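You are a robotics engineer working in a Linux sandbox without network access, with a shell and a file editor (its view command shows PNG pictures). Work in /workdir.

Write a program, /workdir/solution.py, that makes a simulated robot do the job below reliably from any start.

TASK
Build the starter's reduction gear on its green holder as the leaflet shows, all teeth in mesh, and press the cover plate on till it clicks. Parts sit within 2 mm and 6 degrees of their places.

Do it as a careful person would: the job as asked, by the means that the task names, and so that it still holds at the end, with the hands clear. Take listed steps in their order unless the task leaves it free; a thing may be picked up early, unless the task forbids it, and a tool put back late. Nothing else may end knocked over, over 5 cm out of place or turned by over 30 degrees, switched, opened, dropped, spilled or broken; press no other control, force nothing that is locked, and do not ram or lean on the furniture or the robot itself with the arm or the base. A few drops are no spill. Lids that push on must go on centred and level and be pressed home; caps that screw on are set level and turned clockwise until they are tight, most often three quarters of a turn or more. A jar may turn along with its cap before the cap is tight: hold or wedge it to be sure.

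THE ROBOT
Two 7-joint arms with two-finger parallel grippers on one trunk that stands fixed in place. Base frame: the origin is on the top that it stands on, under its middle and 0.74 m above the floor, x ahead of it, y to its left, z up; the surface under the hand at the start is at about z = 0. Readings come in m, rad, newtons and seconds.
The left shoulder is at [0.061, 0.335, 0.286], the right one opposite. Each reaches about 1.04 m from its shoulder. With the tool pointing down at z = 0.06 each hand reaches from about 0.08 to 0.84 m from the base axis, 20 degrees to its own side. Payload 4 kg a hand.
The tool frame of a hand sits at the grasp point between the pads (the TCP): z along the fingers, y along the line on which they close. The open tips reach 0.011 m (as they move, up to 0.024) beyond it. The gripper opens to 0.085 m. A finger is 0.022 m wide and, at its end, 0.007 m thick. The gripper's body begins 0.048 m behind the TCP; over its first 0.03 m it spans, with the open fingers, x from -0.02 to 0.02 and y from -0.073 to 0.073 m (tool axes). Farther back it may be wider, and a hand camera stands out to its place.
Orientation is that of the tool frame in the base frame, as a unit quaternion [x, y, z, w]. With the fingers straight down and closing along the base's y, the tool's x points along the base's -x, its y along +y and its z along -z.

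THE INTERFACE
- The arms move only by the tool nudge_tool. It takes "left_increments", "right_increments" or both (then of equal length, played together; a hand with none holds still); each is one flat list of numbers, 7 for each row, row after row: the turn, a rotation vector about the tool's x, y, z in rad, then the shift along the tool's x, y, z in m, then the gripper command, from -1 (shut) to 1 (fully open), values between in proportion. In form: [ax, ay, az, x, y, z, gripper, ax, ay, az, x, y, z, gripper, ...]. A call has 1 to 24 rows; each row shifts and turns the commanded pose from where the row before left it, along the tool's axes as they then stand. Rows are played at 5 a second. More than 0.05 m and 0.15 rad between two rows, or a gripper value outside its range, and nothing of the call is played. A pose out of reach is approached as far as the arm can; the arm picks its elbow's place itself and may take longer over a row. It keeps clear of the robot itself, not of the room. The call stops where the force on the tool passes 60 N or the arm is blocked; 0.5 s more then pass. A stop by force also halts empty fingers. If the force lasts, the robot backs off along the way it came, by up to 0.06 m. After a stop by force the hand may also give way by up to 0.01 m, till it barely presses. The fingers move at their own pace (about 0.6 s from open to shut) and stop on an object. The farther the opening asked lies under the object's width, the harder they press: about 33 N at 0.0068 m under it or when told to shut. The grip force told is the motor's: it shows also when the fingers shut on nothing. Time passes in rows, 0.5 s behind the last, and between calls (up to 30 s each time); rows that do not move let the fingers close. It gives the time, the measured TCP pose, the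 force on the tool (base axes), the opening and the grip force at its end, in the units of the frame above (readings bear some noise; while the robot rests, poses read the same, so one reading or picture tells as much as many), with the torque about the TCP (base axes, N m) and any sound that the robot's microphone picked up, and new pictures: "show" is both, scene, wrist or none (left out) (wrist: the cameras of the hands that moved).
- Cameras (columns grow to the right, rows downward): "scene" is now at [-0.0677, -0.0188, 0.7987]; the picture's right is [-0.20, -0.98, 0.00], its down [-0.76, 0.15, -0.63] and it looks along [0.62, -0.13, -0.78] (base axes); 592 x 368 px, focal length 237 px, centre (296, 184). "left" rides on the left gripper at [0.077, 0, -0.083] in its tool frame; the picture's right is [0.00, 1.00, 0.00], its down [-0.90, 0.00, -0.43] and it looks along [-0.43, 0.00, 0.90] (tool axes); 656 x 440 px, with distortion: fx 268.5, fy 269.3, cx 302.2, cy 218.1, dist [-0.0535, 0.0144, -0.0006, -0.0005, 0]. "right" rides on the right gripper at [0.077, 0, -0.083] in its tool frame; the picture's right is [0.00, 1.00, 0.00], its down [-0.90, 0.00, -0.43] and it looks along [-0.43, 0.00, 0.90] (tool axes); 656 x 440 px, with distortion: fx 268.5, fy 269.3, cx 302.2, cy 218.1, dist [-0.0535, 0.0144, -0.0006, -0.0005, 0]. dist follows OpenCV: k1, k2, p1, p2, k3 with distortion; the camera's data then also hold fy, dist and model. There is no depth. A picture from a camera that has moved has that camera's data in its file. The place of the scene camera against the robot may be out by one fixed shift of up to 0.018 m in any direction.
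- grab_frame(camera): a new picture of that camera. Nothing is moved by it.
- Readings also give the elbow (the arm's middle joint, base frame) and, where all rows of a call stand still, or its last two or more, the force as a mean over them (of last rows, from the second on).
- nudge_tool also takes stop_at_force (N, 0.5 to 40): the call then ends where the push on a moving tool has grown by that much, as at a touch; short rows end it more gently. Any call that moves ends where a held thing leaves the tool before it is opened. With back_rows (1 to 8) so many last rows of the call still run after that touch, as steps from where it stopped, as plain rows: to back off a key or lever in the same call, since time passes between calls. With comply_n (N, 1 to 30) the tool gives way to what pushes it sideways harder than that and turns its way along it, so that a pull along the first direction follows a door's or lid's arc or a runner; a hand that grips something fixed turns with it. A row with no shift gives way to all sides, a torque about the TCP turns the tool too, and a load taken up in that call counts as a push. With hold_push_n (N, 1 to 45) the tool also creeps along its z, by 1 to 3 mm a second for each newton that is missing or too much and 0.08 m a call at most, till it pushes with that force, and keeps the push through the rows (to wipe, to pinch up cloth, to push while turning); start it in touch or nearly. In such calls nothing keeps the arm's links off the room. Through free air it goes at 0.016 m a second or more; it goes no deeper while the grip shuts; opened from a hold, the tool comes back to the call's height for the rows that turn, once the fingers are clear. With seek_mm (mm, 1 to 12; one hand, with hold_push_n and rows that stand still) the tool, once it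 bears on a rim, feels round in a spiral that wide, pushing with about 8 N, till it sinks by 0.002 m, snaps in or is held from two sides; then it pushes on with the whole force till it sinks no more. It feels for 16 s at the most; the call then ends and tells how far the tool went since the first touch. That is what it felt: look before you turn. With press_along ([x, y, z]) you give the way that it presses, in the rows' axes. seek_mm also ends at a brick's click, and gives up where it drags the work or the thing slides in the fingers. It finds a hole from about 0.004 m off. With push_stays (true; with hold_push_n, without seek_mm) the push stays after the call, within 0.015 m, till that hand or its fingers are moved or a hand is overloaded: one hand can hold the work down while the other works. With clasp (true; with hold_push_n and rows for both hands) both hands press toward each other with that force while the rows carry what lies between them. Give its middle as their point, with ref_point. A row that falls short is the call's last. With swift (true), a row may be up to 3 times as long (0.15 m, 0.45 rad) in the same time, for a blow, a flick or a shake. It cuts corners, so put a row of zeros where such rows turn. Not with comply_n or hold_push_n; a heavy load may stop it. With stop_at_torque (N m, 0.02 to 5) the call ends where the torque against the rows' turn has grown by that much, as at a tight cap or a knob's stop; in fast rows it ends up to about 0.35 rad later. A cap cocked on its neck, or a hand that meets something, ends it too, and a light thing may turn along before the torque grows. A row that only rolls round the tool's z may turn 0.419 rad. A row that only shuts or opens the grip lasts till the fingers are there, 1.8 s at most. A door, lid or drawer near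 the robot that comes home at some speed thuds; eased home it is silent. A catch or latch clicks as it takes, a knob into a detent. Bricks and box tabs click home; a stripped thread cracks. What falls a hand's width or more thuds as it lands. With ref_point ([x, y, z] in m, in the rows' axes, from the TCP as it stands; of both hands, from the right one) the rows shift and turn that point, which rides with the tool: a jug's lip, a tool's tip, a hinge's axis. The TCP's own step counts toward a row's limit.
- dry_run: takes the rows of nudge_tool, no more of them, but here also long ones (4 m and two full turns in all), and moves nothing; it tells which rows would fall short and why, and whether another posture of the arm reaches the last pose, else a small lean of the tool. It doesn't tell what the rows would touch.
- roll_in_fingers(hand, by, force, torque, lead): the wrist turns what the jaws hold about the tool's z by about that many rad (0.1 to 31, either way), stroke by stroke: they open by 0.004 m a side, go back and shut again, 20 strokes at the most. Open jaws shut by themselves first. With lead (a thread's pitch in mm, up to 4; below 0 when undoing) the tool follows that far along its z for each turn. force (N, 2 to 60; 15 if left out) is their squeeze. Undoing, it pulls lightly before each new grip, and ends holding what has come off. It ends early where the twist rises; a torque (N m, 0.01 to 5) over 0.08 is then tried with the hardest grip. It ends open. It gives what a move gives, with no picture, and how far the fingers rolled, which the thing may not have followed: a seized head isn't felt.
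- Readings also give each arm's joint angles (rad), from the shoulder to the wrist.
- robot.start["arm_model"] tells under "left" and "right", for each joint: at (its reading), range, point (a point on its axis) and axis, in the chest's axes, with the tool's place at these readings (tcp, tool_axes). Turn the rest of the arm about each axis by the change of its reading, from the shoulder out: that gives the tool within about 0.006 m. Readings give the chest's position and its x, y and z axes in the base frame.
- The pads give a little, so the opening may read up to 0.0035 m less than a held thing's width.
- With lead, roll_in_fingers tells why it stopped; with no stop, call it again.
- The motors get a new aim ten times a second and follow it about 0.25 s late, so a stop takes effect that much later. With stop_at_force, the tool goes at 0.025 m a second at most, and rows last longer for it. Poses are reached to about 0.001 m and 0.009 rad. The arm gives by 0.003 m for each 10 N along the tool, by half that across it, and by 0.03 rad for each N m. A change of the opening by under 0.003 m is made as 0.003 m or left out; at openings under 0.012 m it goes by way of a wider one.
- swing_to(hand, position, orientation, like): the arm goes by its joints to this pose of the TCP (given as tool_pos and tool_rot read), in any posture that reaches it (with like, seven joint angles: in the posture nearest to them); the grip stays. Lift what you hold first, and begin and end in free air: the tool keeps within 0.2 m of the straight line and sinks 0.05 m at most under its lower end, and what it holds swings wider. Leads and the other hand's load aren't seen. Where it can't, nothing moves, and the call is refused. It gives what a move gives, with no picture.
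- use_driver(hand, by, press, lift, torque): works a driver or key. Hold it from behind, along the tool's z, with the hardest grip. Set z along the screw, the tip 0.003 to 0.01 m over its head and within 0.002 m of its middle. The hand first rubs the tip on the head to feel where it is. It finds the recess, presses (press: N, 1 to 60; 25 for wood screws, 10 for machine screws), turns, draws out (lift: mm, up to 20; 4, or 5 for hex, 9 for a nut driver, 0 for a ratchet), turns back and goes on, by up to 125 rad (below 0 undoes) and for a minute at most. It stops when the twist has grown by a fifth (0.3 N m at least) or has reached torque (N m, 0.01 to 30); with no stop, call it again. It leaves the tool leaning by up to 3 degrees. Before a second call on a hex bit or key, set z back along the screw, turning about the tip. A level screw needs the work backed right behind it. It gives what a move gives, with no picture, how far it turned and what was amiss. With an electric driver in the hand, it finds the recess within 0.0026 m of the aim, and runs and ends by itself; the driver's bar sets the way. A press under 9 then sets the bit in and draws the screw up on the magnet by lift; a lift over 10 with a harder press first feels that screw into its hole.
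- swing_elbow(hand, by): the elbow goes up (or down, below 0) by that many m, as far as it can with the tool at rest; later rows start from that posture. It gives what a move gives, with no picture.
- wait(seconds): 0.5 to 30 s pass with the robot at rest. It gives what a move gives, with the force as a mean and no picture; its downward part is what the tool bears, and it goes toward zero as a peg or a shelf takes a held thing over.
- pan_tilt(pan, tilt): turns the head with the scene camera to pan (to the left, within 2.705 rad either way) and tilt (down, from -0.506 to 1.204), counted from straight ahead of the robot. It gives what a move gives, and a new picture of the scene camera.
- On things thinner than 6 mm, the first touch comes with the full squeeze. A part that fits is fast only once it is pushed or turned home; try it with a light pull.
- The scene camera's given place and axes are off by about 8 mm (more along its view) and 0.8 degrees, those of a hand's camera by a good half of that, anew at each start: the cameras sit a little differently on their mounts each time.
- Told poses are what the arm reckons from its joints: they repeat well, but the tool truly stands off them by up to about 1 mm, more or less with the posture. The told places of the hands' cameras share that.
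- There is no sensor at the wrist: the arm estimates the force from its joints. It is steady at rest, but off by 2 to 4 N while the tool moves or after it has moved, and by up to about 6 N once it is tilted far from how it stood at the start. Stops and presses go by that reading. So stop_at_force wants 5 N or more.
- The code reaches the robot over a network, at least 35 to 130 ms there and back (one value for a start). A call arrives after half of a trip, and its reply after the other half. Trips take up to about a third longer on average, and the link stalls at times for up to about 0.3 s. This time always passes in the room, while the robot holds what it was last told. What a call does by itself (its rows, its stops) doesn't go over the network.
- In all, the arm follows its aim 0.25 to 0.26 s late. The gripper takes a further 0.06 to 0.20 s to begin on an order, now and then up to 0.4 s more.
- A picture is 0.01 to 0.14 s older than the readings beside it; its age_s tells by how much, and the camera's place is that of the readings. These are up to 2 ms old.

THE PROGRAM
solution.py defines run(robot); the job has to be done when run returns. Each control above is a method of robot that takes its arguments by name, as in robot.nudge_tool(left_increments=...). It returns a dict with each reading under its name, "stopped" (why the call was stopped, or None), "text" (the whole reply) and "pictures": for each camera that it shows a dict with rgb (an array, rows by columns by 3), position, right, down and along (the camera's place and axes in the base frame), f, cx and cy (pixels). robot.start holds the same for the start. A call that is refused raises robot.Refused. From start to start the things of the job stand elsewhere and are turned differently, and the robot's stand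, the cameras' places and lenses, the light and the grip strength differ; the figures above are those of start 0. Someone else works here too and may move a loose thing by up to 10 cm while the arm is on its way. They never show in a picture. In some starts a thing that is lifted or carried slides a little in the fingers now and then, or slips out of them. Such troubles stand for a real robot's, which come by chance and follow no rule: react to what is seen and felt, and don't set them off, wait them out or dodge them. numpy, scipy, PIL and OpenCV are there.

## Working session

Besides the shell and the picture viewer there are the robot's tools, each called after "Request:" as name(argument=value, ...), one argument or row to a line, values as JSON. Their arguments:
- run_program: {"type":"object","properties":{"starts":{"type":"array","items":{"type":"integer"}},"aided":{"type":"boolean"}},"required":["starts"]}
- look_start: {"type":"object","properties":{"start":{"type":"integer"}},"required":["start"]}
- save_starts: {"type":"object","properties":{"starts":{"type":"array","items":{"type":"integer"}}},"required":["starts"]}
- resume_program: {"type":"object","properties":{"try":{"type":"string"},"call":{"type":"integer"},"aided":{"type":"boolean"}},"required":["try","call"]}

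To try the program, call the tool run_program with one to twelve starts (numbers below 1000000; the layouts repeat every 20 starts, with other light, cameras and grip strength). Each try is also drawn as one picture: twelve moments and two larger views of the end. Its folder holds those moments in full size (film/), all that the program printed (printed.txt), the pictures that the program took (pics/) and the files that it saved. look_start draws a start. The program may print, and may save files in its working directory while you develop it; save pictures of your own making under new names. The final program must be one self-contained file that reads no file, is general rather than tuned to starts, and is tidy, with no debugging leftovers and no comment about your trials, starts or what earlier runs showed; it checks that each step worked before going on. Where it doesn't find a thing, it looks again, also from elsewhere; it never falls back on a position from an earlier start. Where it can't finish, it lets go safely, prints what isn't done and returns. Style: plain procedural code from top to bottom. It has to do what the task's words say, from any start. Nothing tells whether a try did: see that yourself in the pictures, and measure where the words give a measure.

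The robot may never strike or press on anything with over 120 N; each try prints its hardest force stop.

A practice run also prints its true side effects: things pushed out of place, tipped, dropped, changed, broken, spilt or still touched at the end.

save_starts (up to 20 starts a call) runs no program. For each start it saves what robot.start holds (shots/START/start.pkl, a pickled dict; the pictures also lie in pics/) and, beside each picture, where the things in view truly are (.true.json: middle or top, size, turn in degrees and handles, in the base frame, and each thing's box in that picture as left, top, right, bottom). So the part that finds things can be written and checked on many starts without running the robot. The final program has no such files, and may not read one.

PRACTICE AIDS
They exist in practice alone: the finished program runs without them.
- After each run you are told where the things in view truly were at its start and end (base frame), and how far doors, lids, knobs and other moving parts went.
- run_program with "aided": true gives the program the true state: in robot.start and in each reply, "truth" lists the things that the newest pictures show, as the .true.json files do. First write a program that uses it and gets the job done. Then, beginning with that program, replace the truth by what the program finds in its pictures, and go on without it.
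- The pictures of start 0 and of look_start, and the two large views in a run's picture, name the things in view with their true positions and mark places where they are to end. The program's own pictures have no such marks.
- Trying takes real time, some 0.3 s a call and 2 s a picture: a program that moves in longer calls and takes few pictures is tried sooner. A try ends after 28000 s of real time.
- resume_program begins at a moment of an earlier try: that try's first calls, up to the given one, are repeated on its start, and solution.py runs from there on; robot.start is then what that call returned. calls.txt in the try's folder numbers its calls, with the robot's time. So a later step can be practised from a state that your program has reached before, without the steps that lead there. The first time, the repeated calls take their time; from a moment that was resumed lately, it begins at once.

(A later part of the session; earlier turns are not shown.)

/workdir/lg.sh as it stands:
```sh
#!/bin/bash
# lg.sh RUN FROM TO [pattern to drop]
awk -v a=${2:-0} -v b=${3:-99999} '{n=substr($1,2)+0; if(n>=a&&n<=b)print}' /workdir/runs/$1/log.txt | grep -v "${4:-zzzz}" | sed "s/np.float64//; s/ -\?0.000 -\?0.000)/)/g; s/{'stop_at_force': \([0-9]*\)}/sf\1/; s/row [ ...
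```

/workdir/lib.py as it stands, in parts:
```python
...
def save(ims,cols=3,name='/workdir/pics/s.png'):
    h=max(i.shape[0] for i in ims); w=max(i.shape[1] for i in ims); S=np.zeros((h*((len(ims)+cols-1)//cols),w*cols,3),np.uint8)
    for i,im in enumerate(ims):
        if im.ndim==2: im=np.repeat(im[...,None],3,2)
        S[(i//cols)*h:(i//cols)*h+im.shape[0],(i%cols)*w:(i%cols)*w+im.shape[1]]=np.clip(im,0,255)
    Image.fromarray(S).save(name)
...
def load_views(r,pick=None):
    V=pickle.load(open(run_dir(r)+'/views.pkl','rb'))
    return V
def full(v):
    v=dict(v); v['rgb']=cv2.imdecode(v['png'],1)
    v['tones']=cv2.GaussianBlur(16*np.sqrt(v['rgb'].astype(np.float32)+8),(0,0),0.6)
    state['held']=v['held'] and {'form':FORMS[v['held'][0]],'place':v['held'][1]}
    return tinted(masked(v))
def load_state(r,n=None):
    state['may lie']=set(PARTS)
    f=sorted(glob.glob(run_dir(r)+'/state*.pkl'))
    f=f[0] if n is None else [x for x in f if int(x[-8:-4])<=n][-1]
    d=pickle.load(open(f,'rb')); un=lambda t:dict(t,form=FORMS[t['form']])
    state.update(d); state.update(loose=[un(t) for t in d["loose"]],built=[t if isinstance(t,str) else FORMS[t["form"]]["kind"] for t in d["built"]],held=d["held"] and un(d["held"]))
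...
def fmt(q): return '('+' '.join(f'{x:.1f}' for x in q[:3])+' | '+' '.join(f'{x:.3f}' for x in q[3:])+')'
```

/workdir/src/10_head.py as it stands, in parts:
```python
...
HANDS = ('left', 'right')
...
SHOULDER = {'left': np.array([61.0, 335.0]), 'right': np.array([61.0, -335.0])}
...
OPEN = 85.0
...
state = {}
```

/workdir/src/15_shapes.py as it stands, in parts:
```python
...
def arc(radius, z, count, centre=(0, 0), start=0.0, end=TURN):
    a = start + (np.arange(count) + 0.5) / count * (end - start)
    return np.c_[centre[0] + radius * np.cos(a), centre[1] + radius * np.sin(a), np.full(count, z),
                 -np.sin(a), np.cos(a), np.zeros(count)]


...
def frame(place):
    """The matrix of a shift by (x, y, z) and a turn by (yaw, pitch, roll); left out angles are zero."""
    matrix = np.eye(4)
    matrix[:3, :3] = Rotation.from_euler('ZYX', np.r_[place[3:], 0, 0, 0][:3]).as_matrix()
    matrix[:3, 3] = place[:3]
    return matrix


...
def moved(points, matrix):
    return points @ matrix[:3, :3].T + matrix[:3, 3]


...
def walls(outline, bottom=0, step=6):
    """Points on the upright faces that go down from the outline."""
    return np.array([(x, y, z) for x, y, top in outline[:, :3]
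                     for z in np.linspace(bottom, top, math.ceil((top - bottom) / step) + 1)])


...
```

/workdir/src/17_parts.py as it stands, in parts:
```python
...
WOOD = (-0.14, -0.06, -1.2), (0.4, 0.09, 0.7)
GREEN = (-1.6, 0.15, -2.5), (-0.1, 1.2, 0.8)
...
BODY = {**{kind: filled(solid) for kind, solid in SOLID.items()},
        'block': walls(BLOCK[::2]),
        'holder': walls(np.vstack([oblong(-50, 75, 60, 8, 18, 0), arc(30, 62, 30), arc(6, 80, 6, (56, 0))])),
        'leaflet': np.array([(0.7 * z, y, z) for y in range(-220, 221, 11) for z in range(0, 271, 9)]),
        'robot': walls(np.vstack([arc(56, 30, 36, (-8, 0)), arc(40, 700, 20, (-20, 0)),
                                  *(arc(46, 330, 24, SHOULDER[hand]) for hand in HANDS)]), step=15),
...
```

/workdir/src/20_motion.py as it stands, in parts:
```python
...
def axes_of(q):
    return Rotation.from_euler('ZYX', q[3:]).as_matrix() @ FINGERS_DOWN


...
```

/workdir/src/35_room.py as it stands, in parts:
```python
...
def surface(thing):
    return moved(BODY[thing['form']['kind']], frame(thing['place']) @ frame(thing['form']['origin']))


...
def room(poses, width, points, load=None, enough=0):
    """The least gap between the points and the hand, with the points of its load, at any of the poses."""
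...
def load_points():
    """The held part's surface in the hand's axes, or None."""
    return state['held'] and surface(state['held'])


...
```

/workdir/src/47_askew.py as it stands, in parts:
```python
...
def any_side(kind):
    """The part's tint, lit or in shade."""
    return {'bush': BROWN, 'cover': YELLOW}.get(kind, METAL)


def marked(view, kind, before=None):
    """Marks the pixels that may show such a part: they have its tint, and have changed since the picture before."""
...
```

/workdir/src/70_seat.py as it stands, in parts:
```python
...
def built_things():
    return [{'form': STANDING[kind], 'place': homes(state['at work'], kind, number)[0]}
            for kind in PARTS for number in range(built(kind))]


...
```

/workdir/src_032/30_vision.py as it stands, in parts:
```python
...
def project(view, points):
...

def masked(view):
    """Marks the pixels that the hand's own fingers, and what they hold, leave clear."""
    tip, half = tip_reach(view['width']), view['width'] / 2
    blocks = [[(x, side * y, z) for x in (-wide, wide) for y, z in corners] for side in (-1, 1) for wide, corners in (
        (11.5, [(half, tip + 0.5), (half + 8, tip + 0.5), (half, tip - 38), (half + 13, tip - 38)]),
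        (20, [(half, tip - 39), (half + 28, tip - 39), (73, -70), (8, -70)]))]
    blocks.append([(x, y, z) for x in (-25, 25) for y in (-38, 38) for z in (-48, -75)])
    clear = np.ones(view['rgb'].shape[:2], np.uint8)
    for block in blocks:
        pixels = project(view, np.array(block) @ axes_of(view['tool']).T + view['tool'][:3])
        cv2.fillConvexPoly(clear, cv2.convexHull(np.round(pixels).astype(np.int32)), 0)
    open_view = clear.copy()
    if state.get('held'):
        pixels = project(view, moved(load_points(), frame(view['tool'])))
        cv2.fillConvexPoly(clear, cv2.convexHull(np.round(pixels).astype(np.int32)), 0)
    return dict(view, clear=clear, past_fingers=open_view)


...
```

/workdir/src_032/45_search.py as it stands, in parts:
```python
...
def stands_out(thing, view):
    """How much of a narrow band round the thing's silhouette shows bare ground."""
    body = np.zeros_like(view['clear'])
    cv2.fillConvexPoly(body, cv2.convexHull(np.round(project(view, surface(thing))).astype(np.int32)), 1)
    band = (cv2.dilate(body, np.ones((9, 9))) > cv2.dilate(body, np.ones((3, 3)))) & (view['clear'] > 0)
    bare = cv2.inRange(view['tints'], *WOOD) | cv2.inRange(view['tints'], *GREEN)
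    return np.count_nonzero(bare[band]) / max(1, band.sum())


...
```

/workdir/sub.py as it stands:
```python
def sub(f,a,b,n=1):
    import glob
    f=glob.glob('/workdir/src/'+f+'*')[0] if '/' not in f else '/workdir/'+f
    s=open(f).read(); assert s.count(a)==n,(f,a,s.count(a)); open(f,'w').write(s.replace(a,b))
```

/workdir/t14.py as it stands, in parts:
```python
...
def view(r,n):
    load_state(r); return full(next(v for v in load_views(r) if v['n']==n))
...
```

```bash
cd /workdir; for r in $(ls runs | tail -2); do echo == $r; W=170 ./lg.sh $r 0 9999 "move "; done
```

```text
== 035_start1
[81] ABOUT (314.0 -175.0 | )   suspects (314,-172) (54,-325) (192,32)
[95] LOCATE case 0.58 [ 313.45 -168.11   23.67] tilt 180 TRUE [([0.314, -0.175, 0.022], 180)]
[96] choose case-askew (right, (319.8 -176.2 53.4 | -4.028 -0.942 -0.007), 1, (32.0), np.float64(45.7), deep 10.4)
[104] grasp True w 32.0 (-37.9 0.1 -39.6 | -2.016 -0.531 -0.822)
[114] PUT DOWN False
[122] ABOUT (290.9 82.4 135.0 | -0.789 1.052 0.003)   suspects (528,60) (173,227) (51,317)
[133] LOCATE case 0.34 [557.53  19.12  34.47] tilt 73 TRUE []
[136] DRY left hand would fall short: row 3, 4 (row 3: joint 4 at its end (1 is at the shoulder); short by 0.011 m and 0.332 rad; no clear posture reaches the last pose f
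[137] DRY left hand would fall short: row 6, 7 (row 6: joint 4 at its end (1 is at the shoulder); short by 0.019 m and 0.0 rad; no clear posture reaches the last pose fro
[138] DRY left hand would fall short: row 4, 5 (row 4: joint 4 at its end (1 is at the shoulder); short by 0.006 m and 0.07 rad; no clear posture reaches the last pose fr
[142] LOCATE case 0.39 [200.98 187.8   41.25] tilt 89 TRUE [([0.206, 0.191, 0.046], 89)]
[147] LOCATE case 0.24 [ 42.02 316.54  72.38] tilt 85 TRUE []
[190] STOCK False {left: array([356.94, -40.09,  -0.74,   0.  ]), right: array([357.41, -40.27,  -0.64,  -0.  ])} [463.41 200.02   0.     1.56] [524.91 -15.96   0.    -0.
[190] carrier(213,-4)0.84 ring(327,268)0.94 sun(462,160)0.67 cover(409,-370)0.83 bush(455,-231)0.99 bush(309,92)0.95 bush(290,-289)0.97 planet(317,-229)1.00 planet(227,-2
[195] LOCATE case 0.32 [  91.18 -330.64   55.95] tilt 90 TRUE []
[203] LOCATE case 0.21 [ 31.23 336.57  59.15] tilt 87 TRUE []
[208] DRY left hand would fall short: row 2, 3 (row 2: joint 4 at its end (1 is at the shoulder); short by 0.007 m and 0.279 rad; no clear posture reaches the last pose f
[209] DRY left hand would fall short: row 5, 6 (row 5: joint 4 at its end (1 is at the shoulder); short by 0.011 m and 0.0 rad; no clear posture reaches the last pose fro
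[210] DRY left hand would fall short: row 3, 4 (row 3: joint 4 at its end (1 is at the shoulder); short by 0.007 m and 0.07 rad; no clear posture reaches the last pose fr
[212] LOCATE case 0.29 [203.25 187.86  42.2 ] tilt 88 TRUE [([0.206, 0.191, 0.046], 89)]
[276] STOCK True {left: array([356.94, -40.09,  -0.74,   0.  ]), right: array([357.41, -40.27,  -0.64,  -0.  ])} [463.41 200.02   0.     1.56] [524.91 -15.96   0.    -0.0
[276] carrier(213,-4)0.86 ring(327,269)0.95 sun(462,160)0.74 cover(409,-370)0.85 bush(455,-231)0.98 bush(290,-289)0.91 bush(309,92)0.82 planet(317,-229)0.99 planet(227,-2
[282] LOCATE case 0.29 [  83.82 -331.5    76.47] tilt 90 TRUE []
[292] LOCATE case 0.11 [457.62 414.84   1.24] tilt 46 TRUE []
[299] DRY right hand would fall short: row 2, 3, 4, 5 (row 2: joint 4 at its end (1 is at the shoulder); short by 0.074 m and 0.0 rad; no clear posture reaches the last p
[303] LOCATE case 0.21 [ -71.94 -264.37   30.69] tilt 95 TRUE []
[357] STOCK True {left: array([356.94, -40.09,  -0.74,   0.  ]), right: array([357.41, -40.27,  -0.64,  -0.  ])} [463.41 200.02   0.     1.56] [524.91 -15.96   0.    -0.0
[357] carrier(213,-4)0.86 ring(327,268)0.94 sun(461,160)0.72 cover(409,-370)0.83 bush(455,-231)0.99 bush(308,92)0.89 bush(290,-289)0.91 planet(317,-229)0.99 planet(227,-2
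[366] LOCATE case 0.36 [ -70.65 -256.08   39.71] tilt 96 TRUE []
[370] LOCATE case 0.31 [  79.87 -342.26   48.84] tilt 90 TRUE []
[380] LOCATE case 0.01 [-13.8   80.07  50.3 ] tilt 111 TRUE []
[380] BUILT case False real 998
== 036_start18
[126] ABOUT (166.0 -11.0 | ) carrier-lying(325,-165)0.45  suspects (338,126) (341,49) (174,2)
[132] choose carrier-lying None
[135] revisit carrier-lying (324.7 -164.9 -0.8 | 3.855) -> None
[140] ABOUT (324.7 -164.9 -0.8 | 3.855) carrier-lying(169,-1)0.51  suspects (70,-325)
[141] choose carrier-lying (right, (179.9 -1.6 38.3 | -0.063 0.300 -0.000), 2, 51.6, 63.6, deep 8.0)
[143] revisit carrier-lying (169.2 -1.0 -0.7 | 6.220) -> None
[149] ABOUT (169.2 -1.0 -0.7 | 6.220)   suspects (337,127) (354,54) (174,2)
[159] LOCATE carrier 0.28 [286.52  71.8   51.8 ] tilt 30 TRUE []
[165] LOCATE carrier 0.20 [290.94  79.49  39.79] tilt 20 TRUE []
[171] LOCATE carrier 0.36 [164.15 -11.84  33.07] tilt 138 TRUE [([0.166, -0.011, 0.037], 137)]
[212] STOCK False {right: array([294.97,  72.8 ,  -0.84,  -0.78])} [522.37 131.33   0.     0.92] [406.91 -63.97   0.    -0.78]
[212] ring(609,246)0.79 sun(498,100)0.82 cover(-25,182)0.90 bush(190,184)0.94 bush(197,-171)0.95 bush(35,92)0.82 planet(292,-78)0.99 planet(227,-104)0.98 planet(405,-3)0.
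[219] LOCATE carrier 0.15 [ 47.71 304.    39.85] tilt 168 TRUE []
[225] LOCATE carrier 0.29 [300.93  81.72  41.16] tilt 17 TRUE []
[231] LOCATE carrier 0.16 [586.26  38.51  40.46] tilt 154 TRUE []
[285] DRY right hand would fall short: row 3, 4, 5 (row 3: joint 6, 7 at its end (1 is at the shoulder); short by 0.04 m and 1.03 rad; another posture of the arm reaches 
[290] DRY right hand would fall short: row 2, 3 (row 2: joint 3, 7 at its end (1 is at the shoulder); short by 0.134 m and 0.332 rad; another posture of the arm reaches t
[294] STOCK True {right: array([294.97,  72.8 ,  -0.84,  -0.78])} [522.37 131.33   0.     0.92] [431.91 -53.97   0.    -0.82]
[294] carrier-lying(262,89)0.46 carrier-lying(597,67)0.59 ring(610,246)0.78 sun(498,101)0.81 sun(538,176)0.55 cover(-25,182)0.89 bush(190,184)0.93 bush(197,-171)0.93 bush
[294] choose carrier-lying None
[295] DRY right hand would fall short: row 4, 5, 6, 7, 8, 9, 10, 11 (row 4: the arm would meet the robots body; short by 0.099 m and 0.0 rad; another posture of the arm r
[347] revisit carrier-lying (262.0 89.5 -0.8 | 2.573) -> None
[448] ABOUT (262.0 89.5 -0.8 | 2.573) carrier-lying(597,67)0.59  suspects (646,54) (61,327) (61,-333)
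[448] choose carrier-lying None
[451] DRY right hand would fall short: row 3, 5, 6, 7, 8 (row 3: the arm would meet the robots body; short by 0.009 m and 0.0 rad; another posture of the arm reaches the 
[452] DRY right hand would fall short: row 4, 5, 6, 7, 8, 9, 10, 11 (row 4: the arm would meet the robots body; short by 0.099 m and 0.0 rad; another posture of the arm r
[463] DRY right hand would fall short: row 3, 5, 6, 7, 8 (row 3: the arm would meet the robots body; short by 0.019 m and 0.0 rad; another posture of the arm reaches the 
[464] DRY right hand would fall short: row 4, 5, 6, 7, 8, 9, 10, 11 (row 4: the arm would meet the robots body; short by 0.099 m and 0.0 rad; another posture of the arm r
[479] revisit carrier-lying (597.1 66.7 -0.8 | 1.361) -> None
[484] DRY right hand would fall short: row 3, 5, 6, 7, 8 (row 3: the arm would meet the robots body; short by 0.01 m and 0.017 rad; another posture of the arm reaches the
[485] DRY right hand would fall short: row 4, 5, 6, 7, 8, 9, 10, 11 (row 4: the arm would meet the robots body; short by 0.099 m and 0.0 rad; another posture of the arm r
[493] DRY right hand would fall short: row 3, 5, 6, 7, 8 (row 3: the arm would meet the robots body; short by 0.009 m and 0.0 rad; another posture of the arm reaches the 
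[494] DRY right hand would fall short: row 4, 5, 6, 7, 8, 9, 10, 11 (row 4: the arm would meet the robots body; short by 0.1 m and 0.0 rad; another posture of the arm rea
[495] DRY right hand would fall short: row 3, 5, 6, 7, 8 (row 3: the arm would meet the robots body; short by 0.021 m and 0.017 rad; another posture of the arm reaches th
[496] DRY right hand would fall short: row 4, 5, 6, 7, 8, 9, 10, 11 (row 4: the arm would meet the robots body; short by 0.1 m and 0.0 rad; another posture of the arm rea
[503] DRY right hand would fall short: row 3, 5, 6, 7, 8 (row 3: the arm would meet the robots body; short by 0.007 m and 0.017 rad; another posture of the arm reaches th
[504] DRY right hand would fall short: row 4, 5, 6, 7, 8, 9, 10, 11, 12 (row 4: the arm would meet the robots body; short by 0.099 m and 0.0 rad; another posture of the a
[505] DRY right hand would fall short: row 3, 5, 6, 7, 8 (row 3: the arm would meet the robots body; short by 0.01 m and 0.017 rad; another posture of the arm reaches the
[506] DRY right hand would fall short: row 4, 5, 6, 7, 8, 9, 10, 11 (row 4: the arm would meet the robots body; short by 0.099 m and 0.0 rad; another posture of the arm r
[510] DRY right hand would fall short: row 3, 5, 6, 7, 8 (row 3: the arm would meet the robots body; short by 0.01 m and 0.017 rad; another posture of the arm reaches the
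[511] DRY right hand would fall short: row 4, 5, 6, 7, 8, 9, 10, 11, 12 (row 4: the arm would meet the robots body; short by 0.099 m and 0.0 rad; another posture of the a
[514] DRY right hand would fall short: row 3, 5, 6, 7, 8 (row 3: the arm would meet the robots body; short by 0.021 m and 0.017 rad; another posture of the arm reaches th
[515] DRY right hand would fall short: row 4, 5, 6, 7, 8, 9, 10, 11 (row 4: the arm would meet the robots body; short by 0.1 m and 0.0 rad; another posture of the arm rea
[516] DRY right hand would fall short: row 3, 5, 6, 7, 8 (row 3: the arm would meet the robots body; short by 0.028 m and 0.017 rad; another posture of the arm reaches th
[517] DRY right hand would fall short: row 4, 5, 6, 7, 8, 9, 10, 11 (row 4: the arm would meet the robots body; short by 0.1 m and 0.0 rad; another posture of the arm rea
[518] DRY right hand would fall short: row 3, 5, 6, 7, 8 (row 3: the arm would meet the robots body; short by 0.012 m and 0.0 rad; another posture of the arm reaches the 
[519] DRY right hand would fall short: row 4, 5, 6, 7, 8, 9, 10, 11 (row 4: the arm would meet the robots body; short by 0.1 m and 0.0 rad; another posture of the arm rea
[527] ABOUT (597.1 66.7 -0.8 | 1.361)   suspects (646,54) (61,327) (61,-333)
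[528] DRY right hand would fall short: row 2, 3, 4 (row 2: joint 1, 7 at its end (1 is at the shoulder); short by 0.178 m and 0.436 rad; another posture of the arm reache
[530] DRY right hand would fall short: row 4, 5, 6, 7, 8, 9, 10, 11, 12 (row 4: the arm would meet the robots body; short by 0.101 m and 0.0 rad; another posture of the a
[531] DRY right hand would fall short: row 2, 3, 4 (row 2: joint 1, 7 at its end (1 is at the shoulder); short by 0.178 m and 0.436 rad; another posture of the arm reache
[533] DRY right hand would fall short: row 4, 5, 6, 7, 8, 9, 10, 11, 12 (row 4: the arm would meet the robots body; short by 0.101 m and 0.0 rad; another posture of the a
[564] DRY right hand would fall short: row 3, 4, 5 (row 3: joint 6, 7 at its end (1 is at the shoulder); short by 0.04 m and 1.03 rad; another posture of the arm reaches 
[569] DRY right hand would fall short: row 2, 3 (row 2: joint 3, 7 at its end (1 is at the shoulder); short by 0.134 m and 0.332 rad; another posture of the arm reaches t
[574] DRY right hand would fall short: row 2, 3, 4 (row 2: joint 1, 7 at its end (1 is at the shoulder); short by 0.179 m and 0.436 rad; another posture of the arm reache
[576] DRY right hand would fall short: row 4, 5, 6, 7, 8, 9, 10, 11, 12 (row 4: the arm would meet the robots body; short by 0.1 m and 0.0 rad; another posture of the arm
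[576] STOCK True {right: array([294.97,  72.8 ,  -0.84,  -0.78])} [522.37 131.33   0.     0.92] [431.91 -53.97   0.    -0.82]
[576] ring(610,246)0.80 sun(498,101)0.82 sun(538,176)0.57 cover(-25,182)0.89 bush(190,184)0.93 bush(197,-171)0.95 bush(35,92)0.81 planet(405,-3)0.97 planet(292,-77)0.98 p
[576] BUILT carrier False real 1422
[577] DRY right hand would fall short: row 2, 3, 4 (row 2: joint 1, 7 at its end (1 is at the shoulder); short by 0.179 m and 0.436 rad; another posture of the arm reache
[579] DRY right hand would fall short: row 4, 5, 6, 7, 8, 9, 10, 11, 12 (row 4: the arm would meet the robots body; short by 0.1 m and 0.0 rad; another posture of the arm
```

```bash
cd /workdir; cat t20.py; cat lib.py; python t20.py 035_start1 76 150
```

```text
from lib import *
r=sys.argv[1]; a,b=int(sys.argv[2]),int(sys.argv[3])
V=[v for v in load_views(r) if a<=v['n']<=b]
ims=[]
for v in V:
    im=cv2.imdecode(v['png'],1); cv2.putText(im,f"{v['n']} {v['who'][1]} {fmt(v['tool'])}",(2,14),0,0.45,(255,255,0),1); ims.append(im)
    if len(sys.argv)>4:
        for t in truths(v):
            if sys.argv[4] in t['name']: print(v['n'],t)
save(ims[:6],2)
import glob,json,pickle,sys,time
for _f in sorted(glob.glob('/workdir/src/[0-9]*.py')): exec(compile(open(_f).read(),_f,'exec'))
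from PIL import Image
np.set_printoptions(suppress=True,precision=2,linewidth=170)
def save(ims,cols=3,name='/workdir/pics/s.png'):
    h=max(i.shape[0] for i in ims); w=max(i.shape[1] for i in ims); S=np.zeros((h*((len(ims)+cols-1)//cols),w*cols,3),np.uint8)
    for i,im in enumerate(ims):
        if im.ndim==2: im=np.repeat(im[...,None],3,2)
        S[(i//cols)*h:(i//cols)*h+im.shape[0],(i%cols)*w:(i%cols)*w+im.shape[1]]=np.clip(im,0,255)
    Image.fromarray(S).save(name)
def overlay(v,E,n=300,col=(255,0,0),margin=8,text=''):
    uv=project(v,E[:,:3]); c=(uv.max(0)+uv.min(0))/2
    half=(uv.max(0)-uv.min(0)).max()/2+margin; z=n/(2*half)
    im=cv2.warpAffine(v['rgb'],np.array([[z,0,(half-c[0])*z],[0,z,(half-c[1])*z]]),(n,n),flags=cv2.INTER_CUBIC)
    im=(255*(im/255.)**0.75).astype(np.uint8)
    if col:
        for q in (uv+half-c)*z: cv2.circle(im,(int(q[0]*16),int(q[1]*16)),14,col,-1,cv2.LINE_AA,4)
    cv2.putText(im,text,(2,12),0,0.4,(255,255,0),1)
    return im
def start_views(s):
    state.update(reply=pickle.load(open(f'/workdir/shots/{s}/start.pkl','rb')),mount={})
    return [picture(c) for c in ('scene','left','right')]

def load_survey(s,run=None):
    f=sorted(glob.glob(f'/workdir/runs/{run or "*"}_start{s}/survey.pkl'))[-1]
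    d=pickle.load(open(f,'rb')); state.update(d)
    for v in d['views']: v['tones']=cv2.GaussianBlur(16*np.sqrt(v['rgb'].astype(np.float32)+8),(0,0),0.6)
    d['views'][:]=[tinted(v) for v in d['views']]
    state['holder']=np.mean(list(d['holder seen by'].values()),axis=0)
    th={}
    for v in d['views']:
        t=v.get('truth') or []
        if isinstance(t,dict): t=[x for l in t.values() for x in (l['things'] if isinstance(l,dict) else l)]
        for x in t: th[(x['name'],tuple(np.round(np.array(x['centre'])[:2]*100)))]=x
    return d['views'],list(th.values())
def mosaic(V,c=(280,0),half=480,z=0,cell=1.5):
    ims,ws=[],[]
    for v in V:
        im,w,P=overhead(v,c,half,z,cell); ims.append(im); ws.append(w)
    ims=np.array(ims); ws=np.array(ws)**6
    m=(ims*ws[...,None]).sum(0)/(ws.sum(0)[...,None]+1e-12)
    return np.clip(m**2/256-8,0,255)[::-1,::-1].astype(np.uint8).copy()
def run_dir(r): return (glob.glob(f'/workdir/runs/{r}') or sorted(glob.glob(f'/workdir/runs/{r}*')))[-1]
def load_views(r,pick=None):
    V=pickle.load(open(run_dir(r)+'/views.pkl','rb'))
    return V
def full(v):
    v=dict(v); v['rgb']=cv2.imdecode(v['png'],1)
    v['tones']=cv2.GaussianBlur(16*np.sqrt(v['rgb'].astype(np.float32)+8),(0,0),0.6)
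    state['held']=v['held'] and {'form':FORMS[v['held'][0]],'place':v['held'][1]}
    return tinted(masked(v))
def load_state(r,n=None):
    state['may lie']=set(PARTS)
    f=sorted(glob.glob(run_dir(r)+'/state*.pkl'))
    f=f[0] if n is None else [x for x in f if int(x[-8:-4])<=n][-1]
    d=pickle.load(open(f,'rb')); un=lambda t:dict(t,form=FORMS[t['form']])
    state.update(d); state.update(loose=[un(t) for t in d["loose"]],built=[t if isinstance(t,str) else FORMS[t["form"]]["kind"] for t in d["built"]],held=d["held"] and un(d["held"]))
def truths(v):
    t=v.get('truth') or []
    if isinstance(t,dict): t=[x for l in t.values() for x in (l['things'] if isinstance(l,dict) else l)]
    return t
def fmt(q): return '('+' '.join(f'{x:.1f}' for x in q[:3])+' | '+' '.join(f'{x:.3f}' for x in q[3:])+')'
```

View /workdir/pics/s.png

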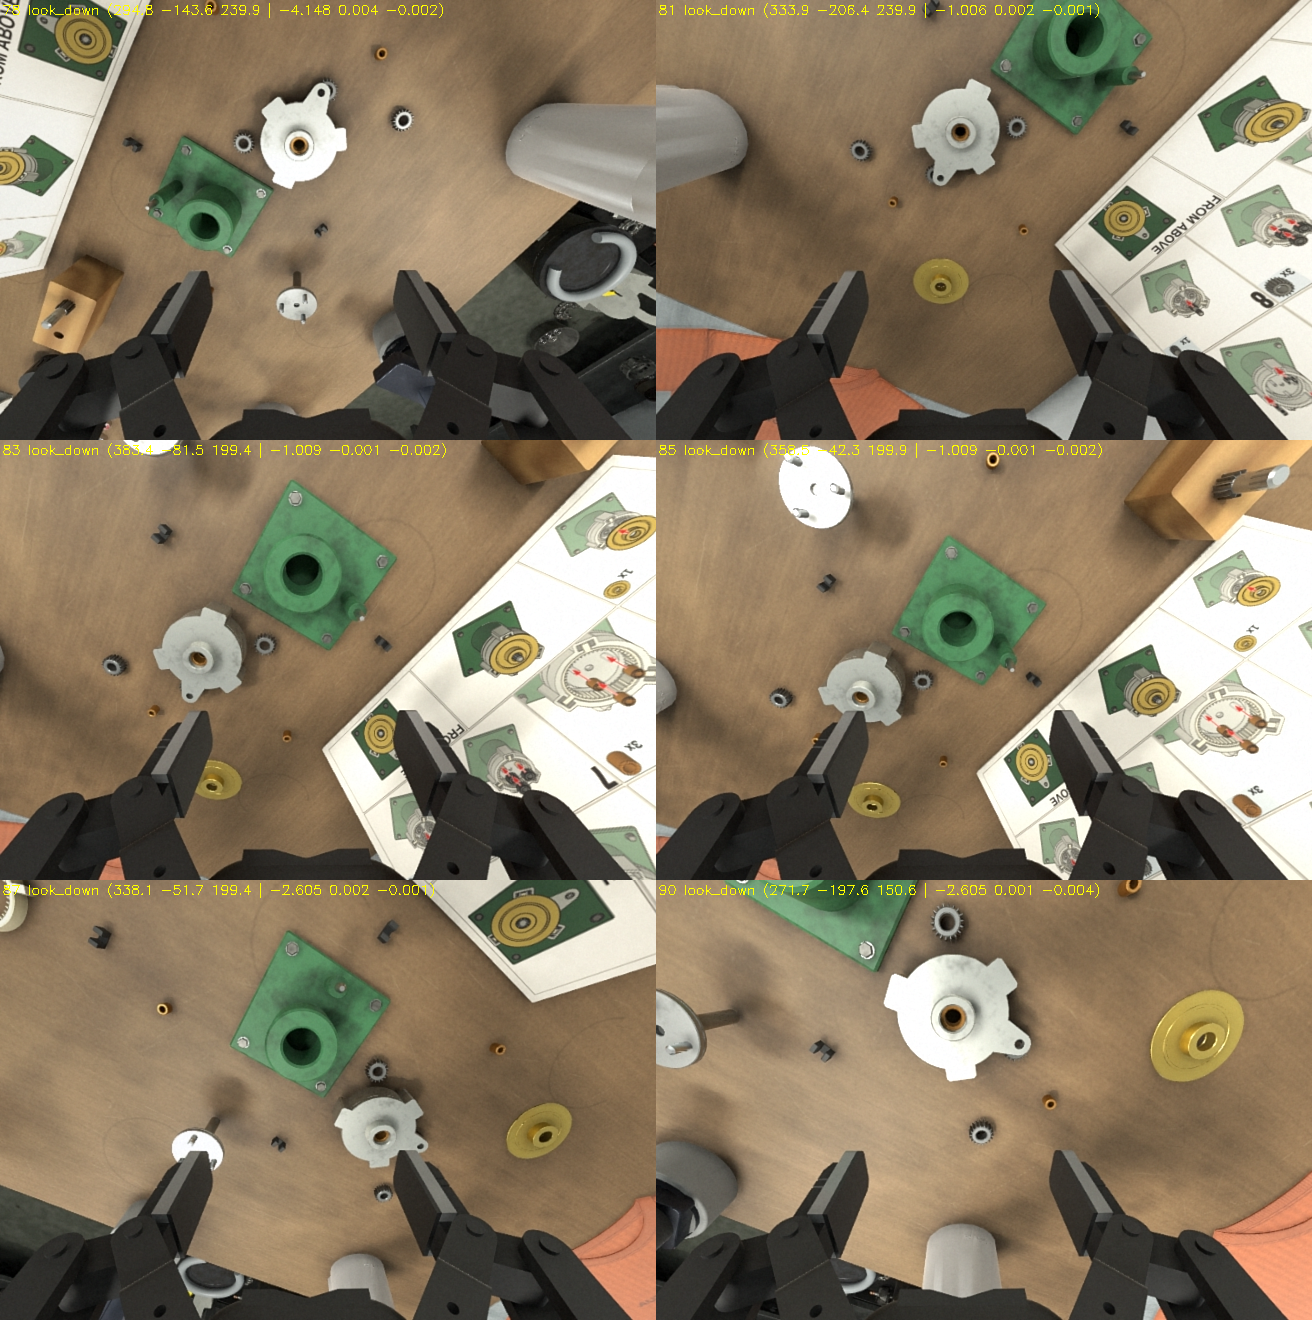

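```bash
cd /workdir; python - <<'EOF'
from lib import *
ims=[]
for r,ns in (('035_start1',(110,145)),('036_start18',(166,172))):
    V=[v for v in load_views(r) if ns[0]<=v['n']<=ns[1]]
    print([v['n'] for v in V])
    if r[:3]=='035': V=[v for v in V if v['n'] in(118,119,120,121,122,135,139,140,141,142)][:5]
    for v in V:
        im=cv2.imdecode(v['png'],1); cv2.putText(im,f"{v['n']} {fmt(v['tool'])}",(2,14),0,0.45,(255,255,0),1); ims.append(im)
save(ims[:8],2)
EOF
W=200 ./lg.sh 035_start1 96 122
```

```text
[118, 122, 129, 131, 133, 135, 140, 142, 144]
[167, 169, 171]
[96] choose case-askew (right, (319.8 -176.2 53.4 | -4.028 -0.942 -0.007), 1, (32.0), np.float64(45.7), deep 10.4)
[100] move grasp r (319.4 -176.1 78.4 | -4.026 -0.942 -0.007) e (-0.3 0.2 0.6 | 0.002 0.000 0.001) F [2.1, -1.2, 1.3] w 46.4 sf12  
[101] move grasp r (319.5 -175.6 53.1 | -4.029 -0.943 -0.007) e (-0.3 0.6 -0.3 | -0.001 -0.001 -0.000) F [1.0, -0.8, 1.6] w 46.4 sf9  
[104] grasp True w 32.0 (-37.9 0.1 -39.6 | -2.016 -0.531 -0.822)
[109] move put_down r (225.6 147.9 50.3 | -0.787 1.047 -0.004) e (0.5 -0.4 0.0 | -0.001 -0.003 -0.004) F [2.2, -0.2, -0.9] w 32.0 sf9  
[110] move put_down r (225.9 148.0 44.7 | -0.790 1.052 -0.008) e (0.8 -0.3 1.4 | -0.005 0.002 -0.008) F [1.8, -1.3, 3.5] w 32.0 sf6  
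[114] PUT DOWN False
[122] ABOUT (290.9 82.4 135.0 | -0.789 1.052 0.003)   suspects (528,60) (173,227) (51,317)
```

View /workdir/pics/s.png

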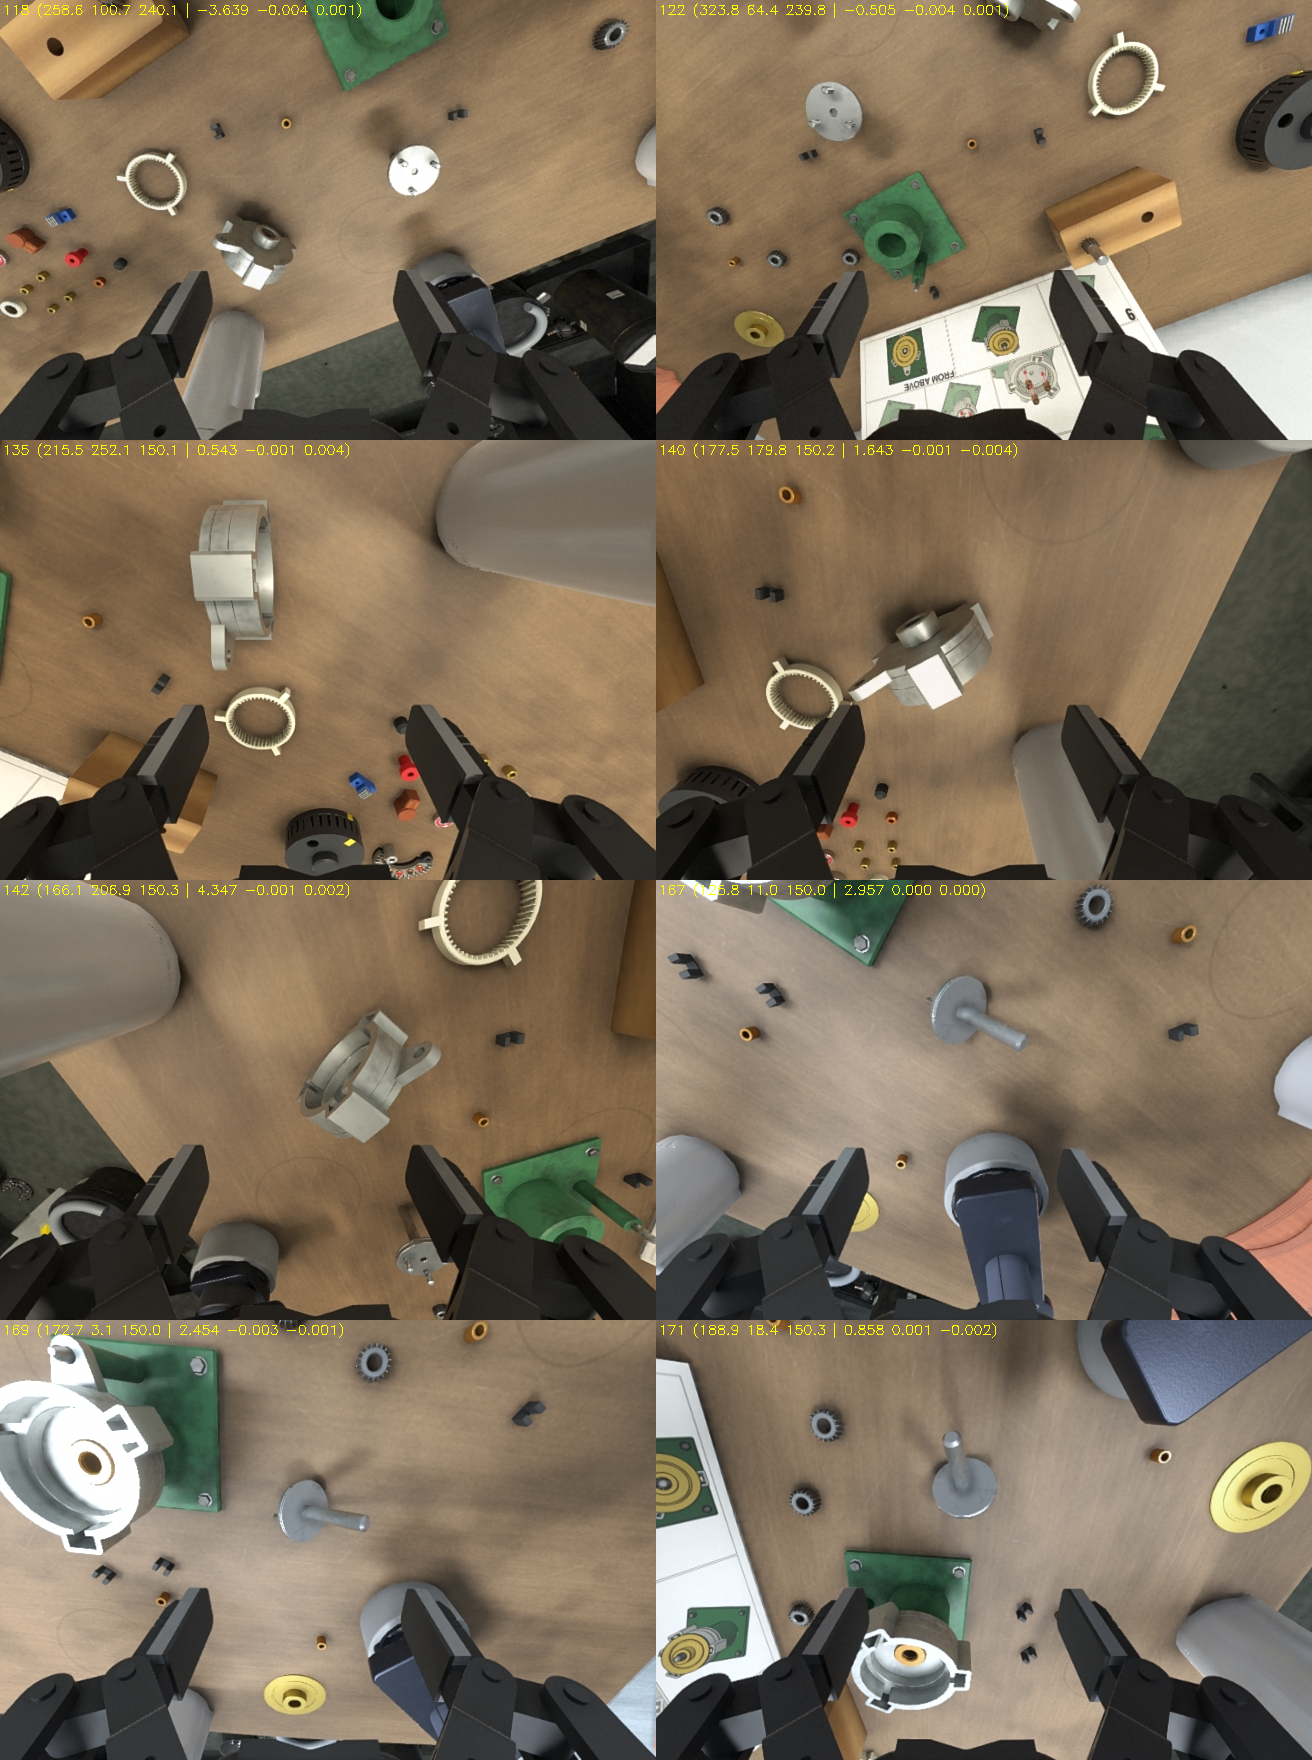

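```bash
cd /workdir; cat > e.py <<'EOF'
from sub import sub
sub('17',"""        'robot': walls(np.vstack([arc(56, 30, 36, (-8, 0)), arc(40, 700, 20, (-20, 0)),
                                  *(arc(46, 330, 24, SHOULDER[hand]) for hand in HANDS)]), step=15),
""","")
sub('17',"""# Edges that a picture""","""ROBOT = [walls(outline, step=15) for outline in (arc(56, 30, 36, (-8, 0)), arc(40, 700, 20, (-20, 0)),
                                                 *(arc(46, 330, 24, SHOULDER[hand]) for hand in HANDS))]

# Edges that a picture""")
sub('35',"""def obstacles(but=None):
    fixed = [moved(BODY[name], frame(state[at])) for name, at in
             (('holder', 'holder'), ('wall', 'holder'), ('leaflet', 'leaflet'), ('block', 'block')) if at in state]
    things = [surface(thing) for thing in state['loose'] + built_things() if thing is not but]
    return np.vstack([BODY['robot'], *fixed, *things])
""","""def fixtures():
    return ROBOT + [moved(BODY[name], frame(state[name])) for name in ('holder', 'leaflet', 'block') if name in state]


def obstacles(but=None):
    things = [surface(thing) for thing in state['loose'] + built_things() if thing is not but]
    return np.vstack([*fixtures(), moved(BODY['wall'], frame(state['holder'])), *things])
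""")
sub('50',"room([q], OPEN, BODY['robot']) > 40","room([q], OPEN, np.vstack(ROBOT)) > 40")
EOF
python e.py; grep -n "BODY\['robot'\]" src/*.py; cat > t32.py <<'EOF'
from lib import *
S=[('035_start1',[90,92,95],'case',(314,-172)),('035_start1',[129,131,133],'case',(528,60)),('035_start1',[135,140,142],'case',(173,227)),
('035_start1',(143,147),'case',(51,317)),('036_start18',(150,159),'carrier',(337,127)),('036_start18',(166,171),'carrier',(174,2))]
ims=[]
for r,ns,k,spot in S:
    load_state(r,ns[0]); V=[full(v) for v in load_views(r) if ns[0]<=v['n']<=ns[-1]][-3:]
    for v in V:
        m=marked(v,k); im=v['rgb'].copy(); im[...,0]=np.maximum(im[...,0]*0.6,255*cv2.inRange(v['tints'],*any_side(k))/255*v['clear'])
        ims.append(cv2.resize(im,None,fx=0.66,fy=0.66,interpolation=cv2.INTER_AREA))
save(ims,3)
EOF
sed -i 's/un=lambda t:dict(t,form=FORMS\[t\[.form.\]\])/un=lambda t:dict(t,form=FORMS[t["form"]] if isinstance(t["form"],int) else t["form"])/; s/{.form.:FORMS\[v\[.held.\]\[0\]\],/{"form":FORMS[v["held"][0]] if isinstance(v["held"][0],int) else v["held"][0],/' lib.py; python t32.py
```

```text
(no output)
```

View /workdir/pics/s.png

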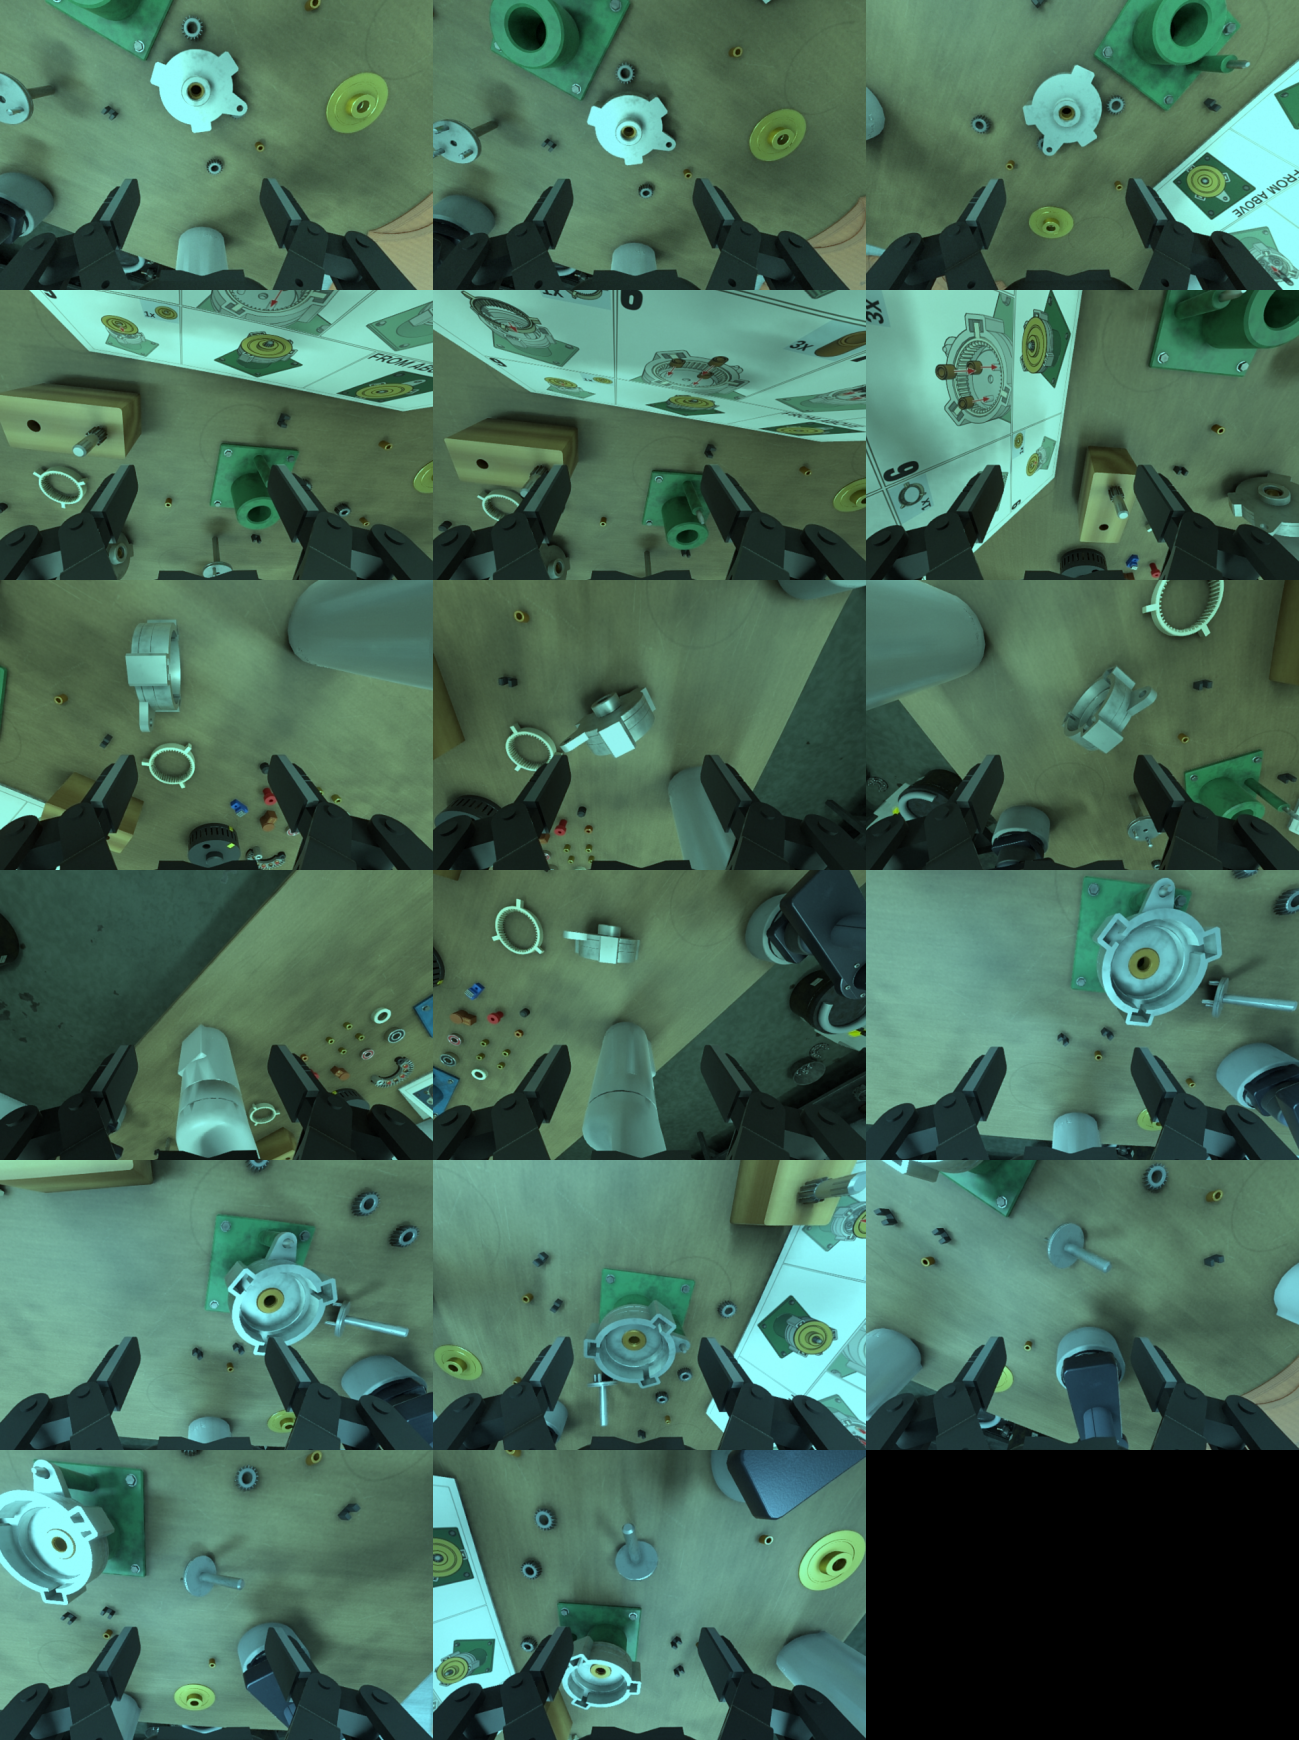

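```bash
cd /workdir; cat > e.py <<'EOF'
from sub import sub
sub('30',"""def masked(view):
    \"\"\"Marks""","""def silhouette(view, bodies):
    \"\"\"Marks the pixels that the bodies cover, each given by points and taken as bulging all round.\"\"\"
    covered = np.zeros(view['rgb'].shape[:2], np.uint8)
    for points in bodies:
        pixels = project(view, points[points[:, 2] < view['eye'][2] - 10])
        if len(pixels):
            cv2.fillConvexPoly(covered, cv2.convexHull(np.round(pixels).astype(np.int32)), 1)
    return covered


def masked(view):
    \"\"\"Marks""")
sub('30',"""    clear = np.ones(view['rgb'].shape[:2], np.uint8)
    for block in blocks:
        pixels = project(view, np.array(block) @ axes_of(view['tool']).T + view['tool'][:3])
        cv2.fillConvexPoly(clear, cv2.convexHull(np.round(pixels).astype(np.int32)), 0)
    open_view = clear.copy()
    if state.get('held'):
        pixels = project(view, moved(load_points(), frame(view['tool'])))
        cv2.fillConvexPoly(clear, cv2.convexHull(np.round(pixels).astype(np.int32)), 0)
    return dict(view, clear=clear, past_fingers=open_view)
""","""    bodies = [np.array(block) @ axes_of(view['tool']).T + view['tool'][:3] for block in blocks]
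    return dict(view, clear=1 - silhouette(view, bodies))
""")
sub('30',"Marks the pixels that the hand's own fingers, and what they hold, leave clear.","Marks the pixels that the hand's own fingers leave clear.")
sub('45',"""    body = np.zeros_like(view['clear'])
    cv2.fillConvexPoly(body, cv2.convexHull(np.round(project(view, surface(thing))).astype(np.int32)), 1)
""","""    body = silhouette(view, [surface(thing)])
""")
EOF
grep -n "past_fingers\|picture(" src/*.py; python e.py; cat > t32.py <<'EOF'
from lib import *
S=[('035_start1',[90,92,95],'case',(314,-172)),('035_start1',[135,140,142],'case',(173,227)),('036_start18',(166,171),'carrier',(174,2))]
ims=[]
for r,ns,k,spot in S:
    load_state(r,ns[0]); V=[full(v) for v in load_views(r) if ns[0]<=v['n']<=ns[-1]][-3:]
    for v in V:
        m=marked(v,k); im=v['rgb']//2; im[...,0]+=cv2.inRange(v['tints'],*any_side(k))//2*v['clear']
        bare=cv2.inRange(v['tints'],*WOOD)|cv2.inRange(v['tints'],*GREEN); im[...,2]+=(255-bare)//2
        ims.append(cv2.resize(im,None,fx=0.66,fy=0.66,interpolation=cv2.INTER_AREA))
save(ims,3)
EOF
python t32.py
```

```text
src/30_vision.py:3:def picture(camera):
src/30_vision.py:56:    return dict(view, clear=clear, past_fingers=open_view)
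src/50_survey.py:23:    return picture(hand) if go(hand, q, height, show='wrist') else None
src/50_survey.py:48:    views = [picture(camera) for camera in state['reply']['pictures']]
src/50_survey.py:57:            views = [picture('scene')]
src/60_pick.py:131:    shape, q, close = thing['form'], plan['pose'], picture(plan['hand'])
```

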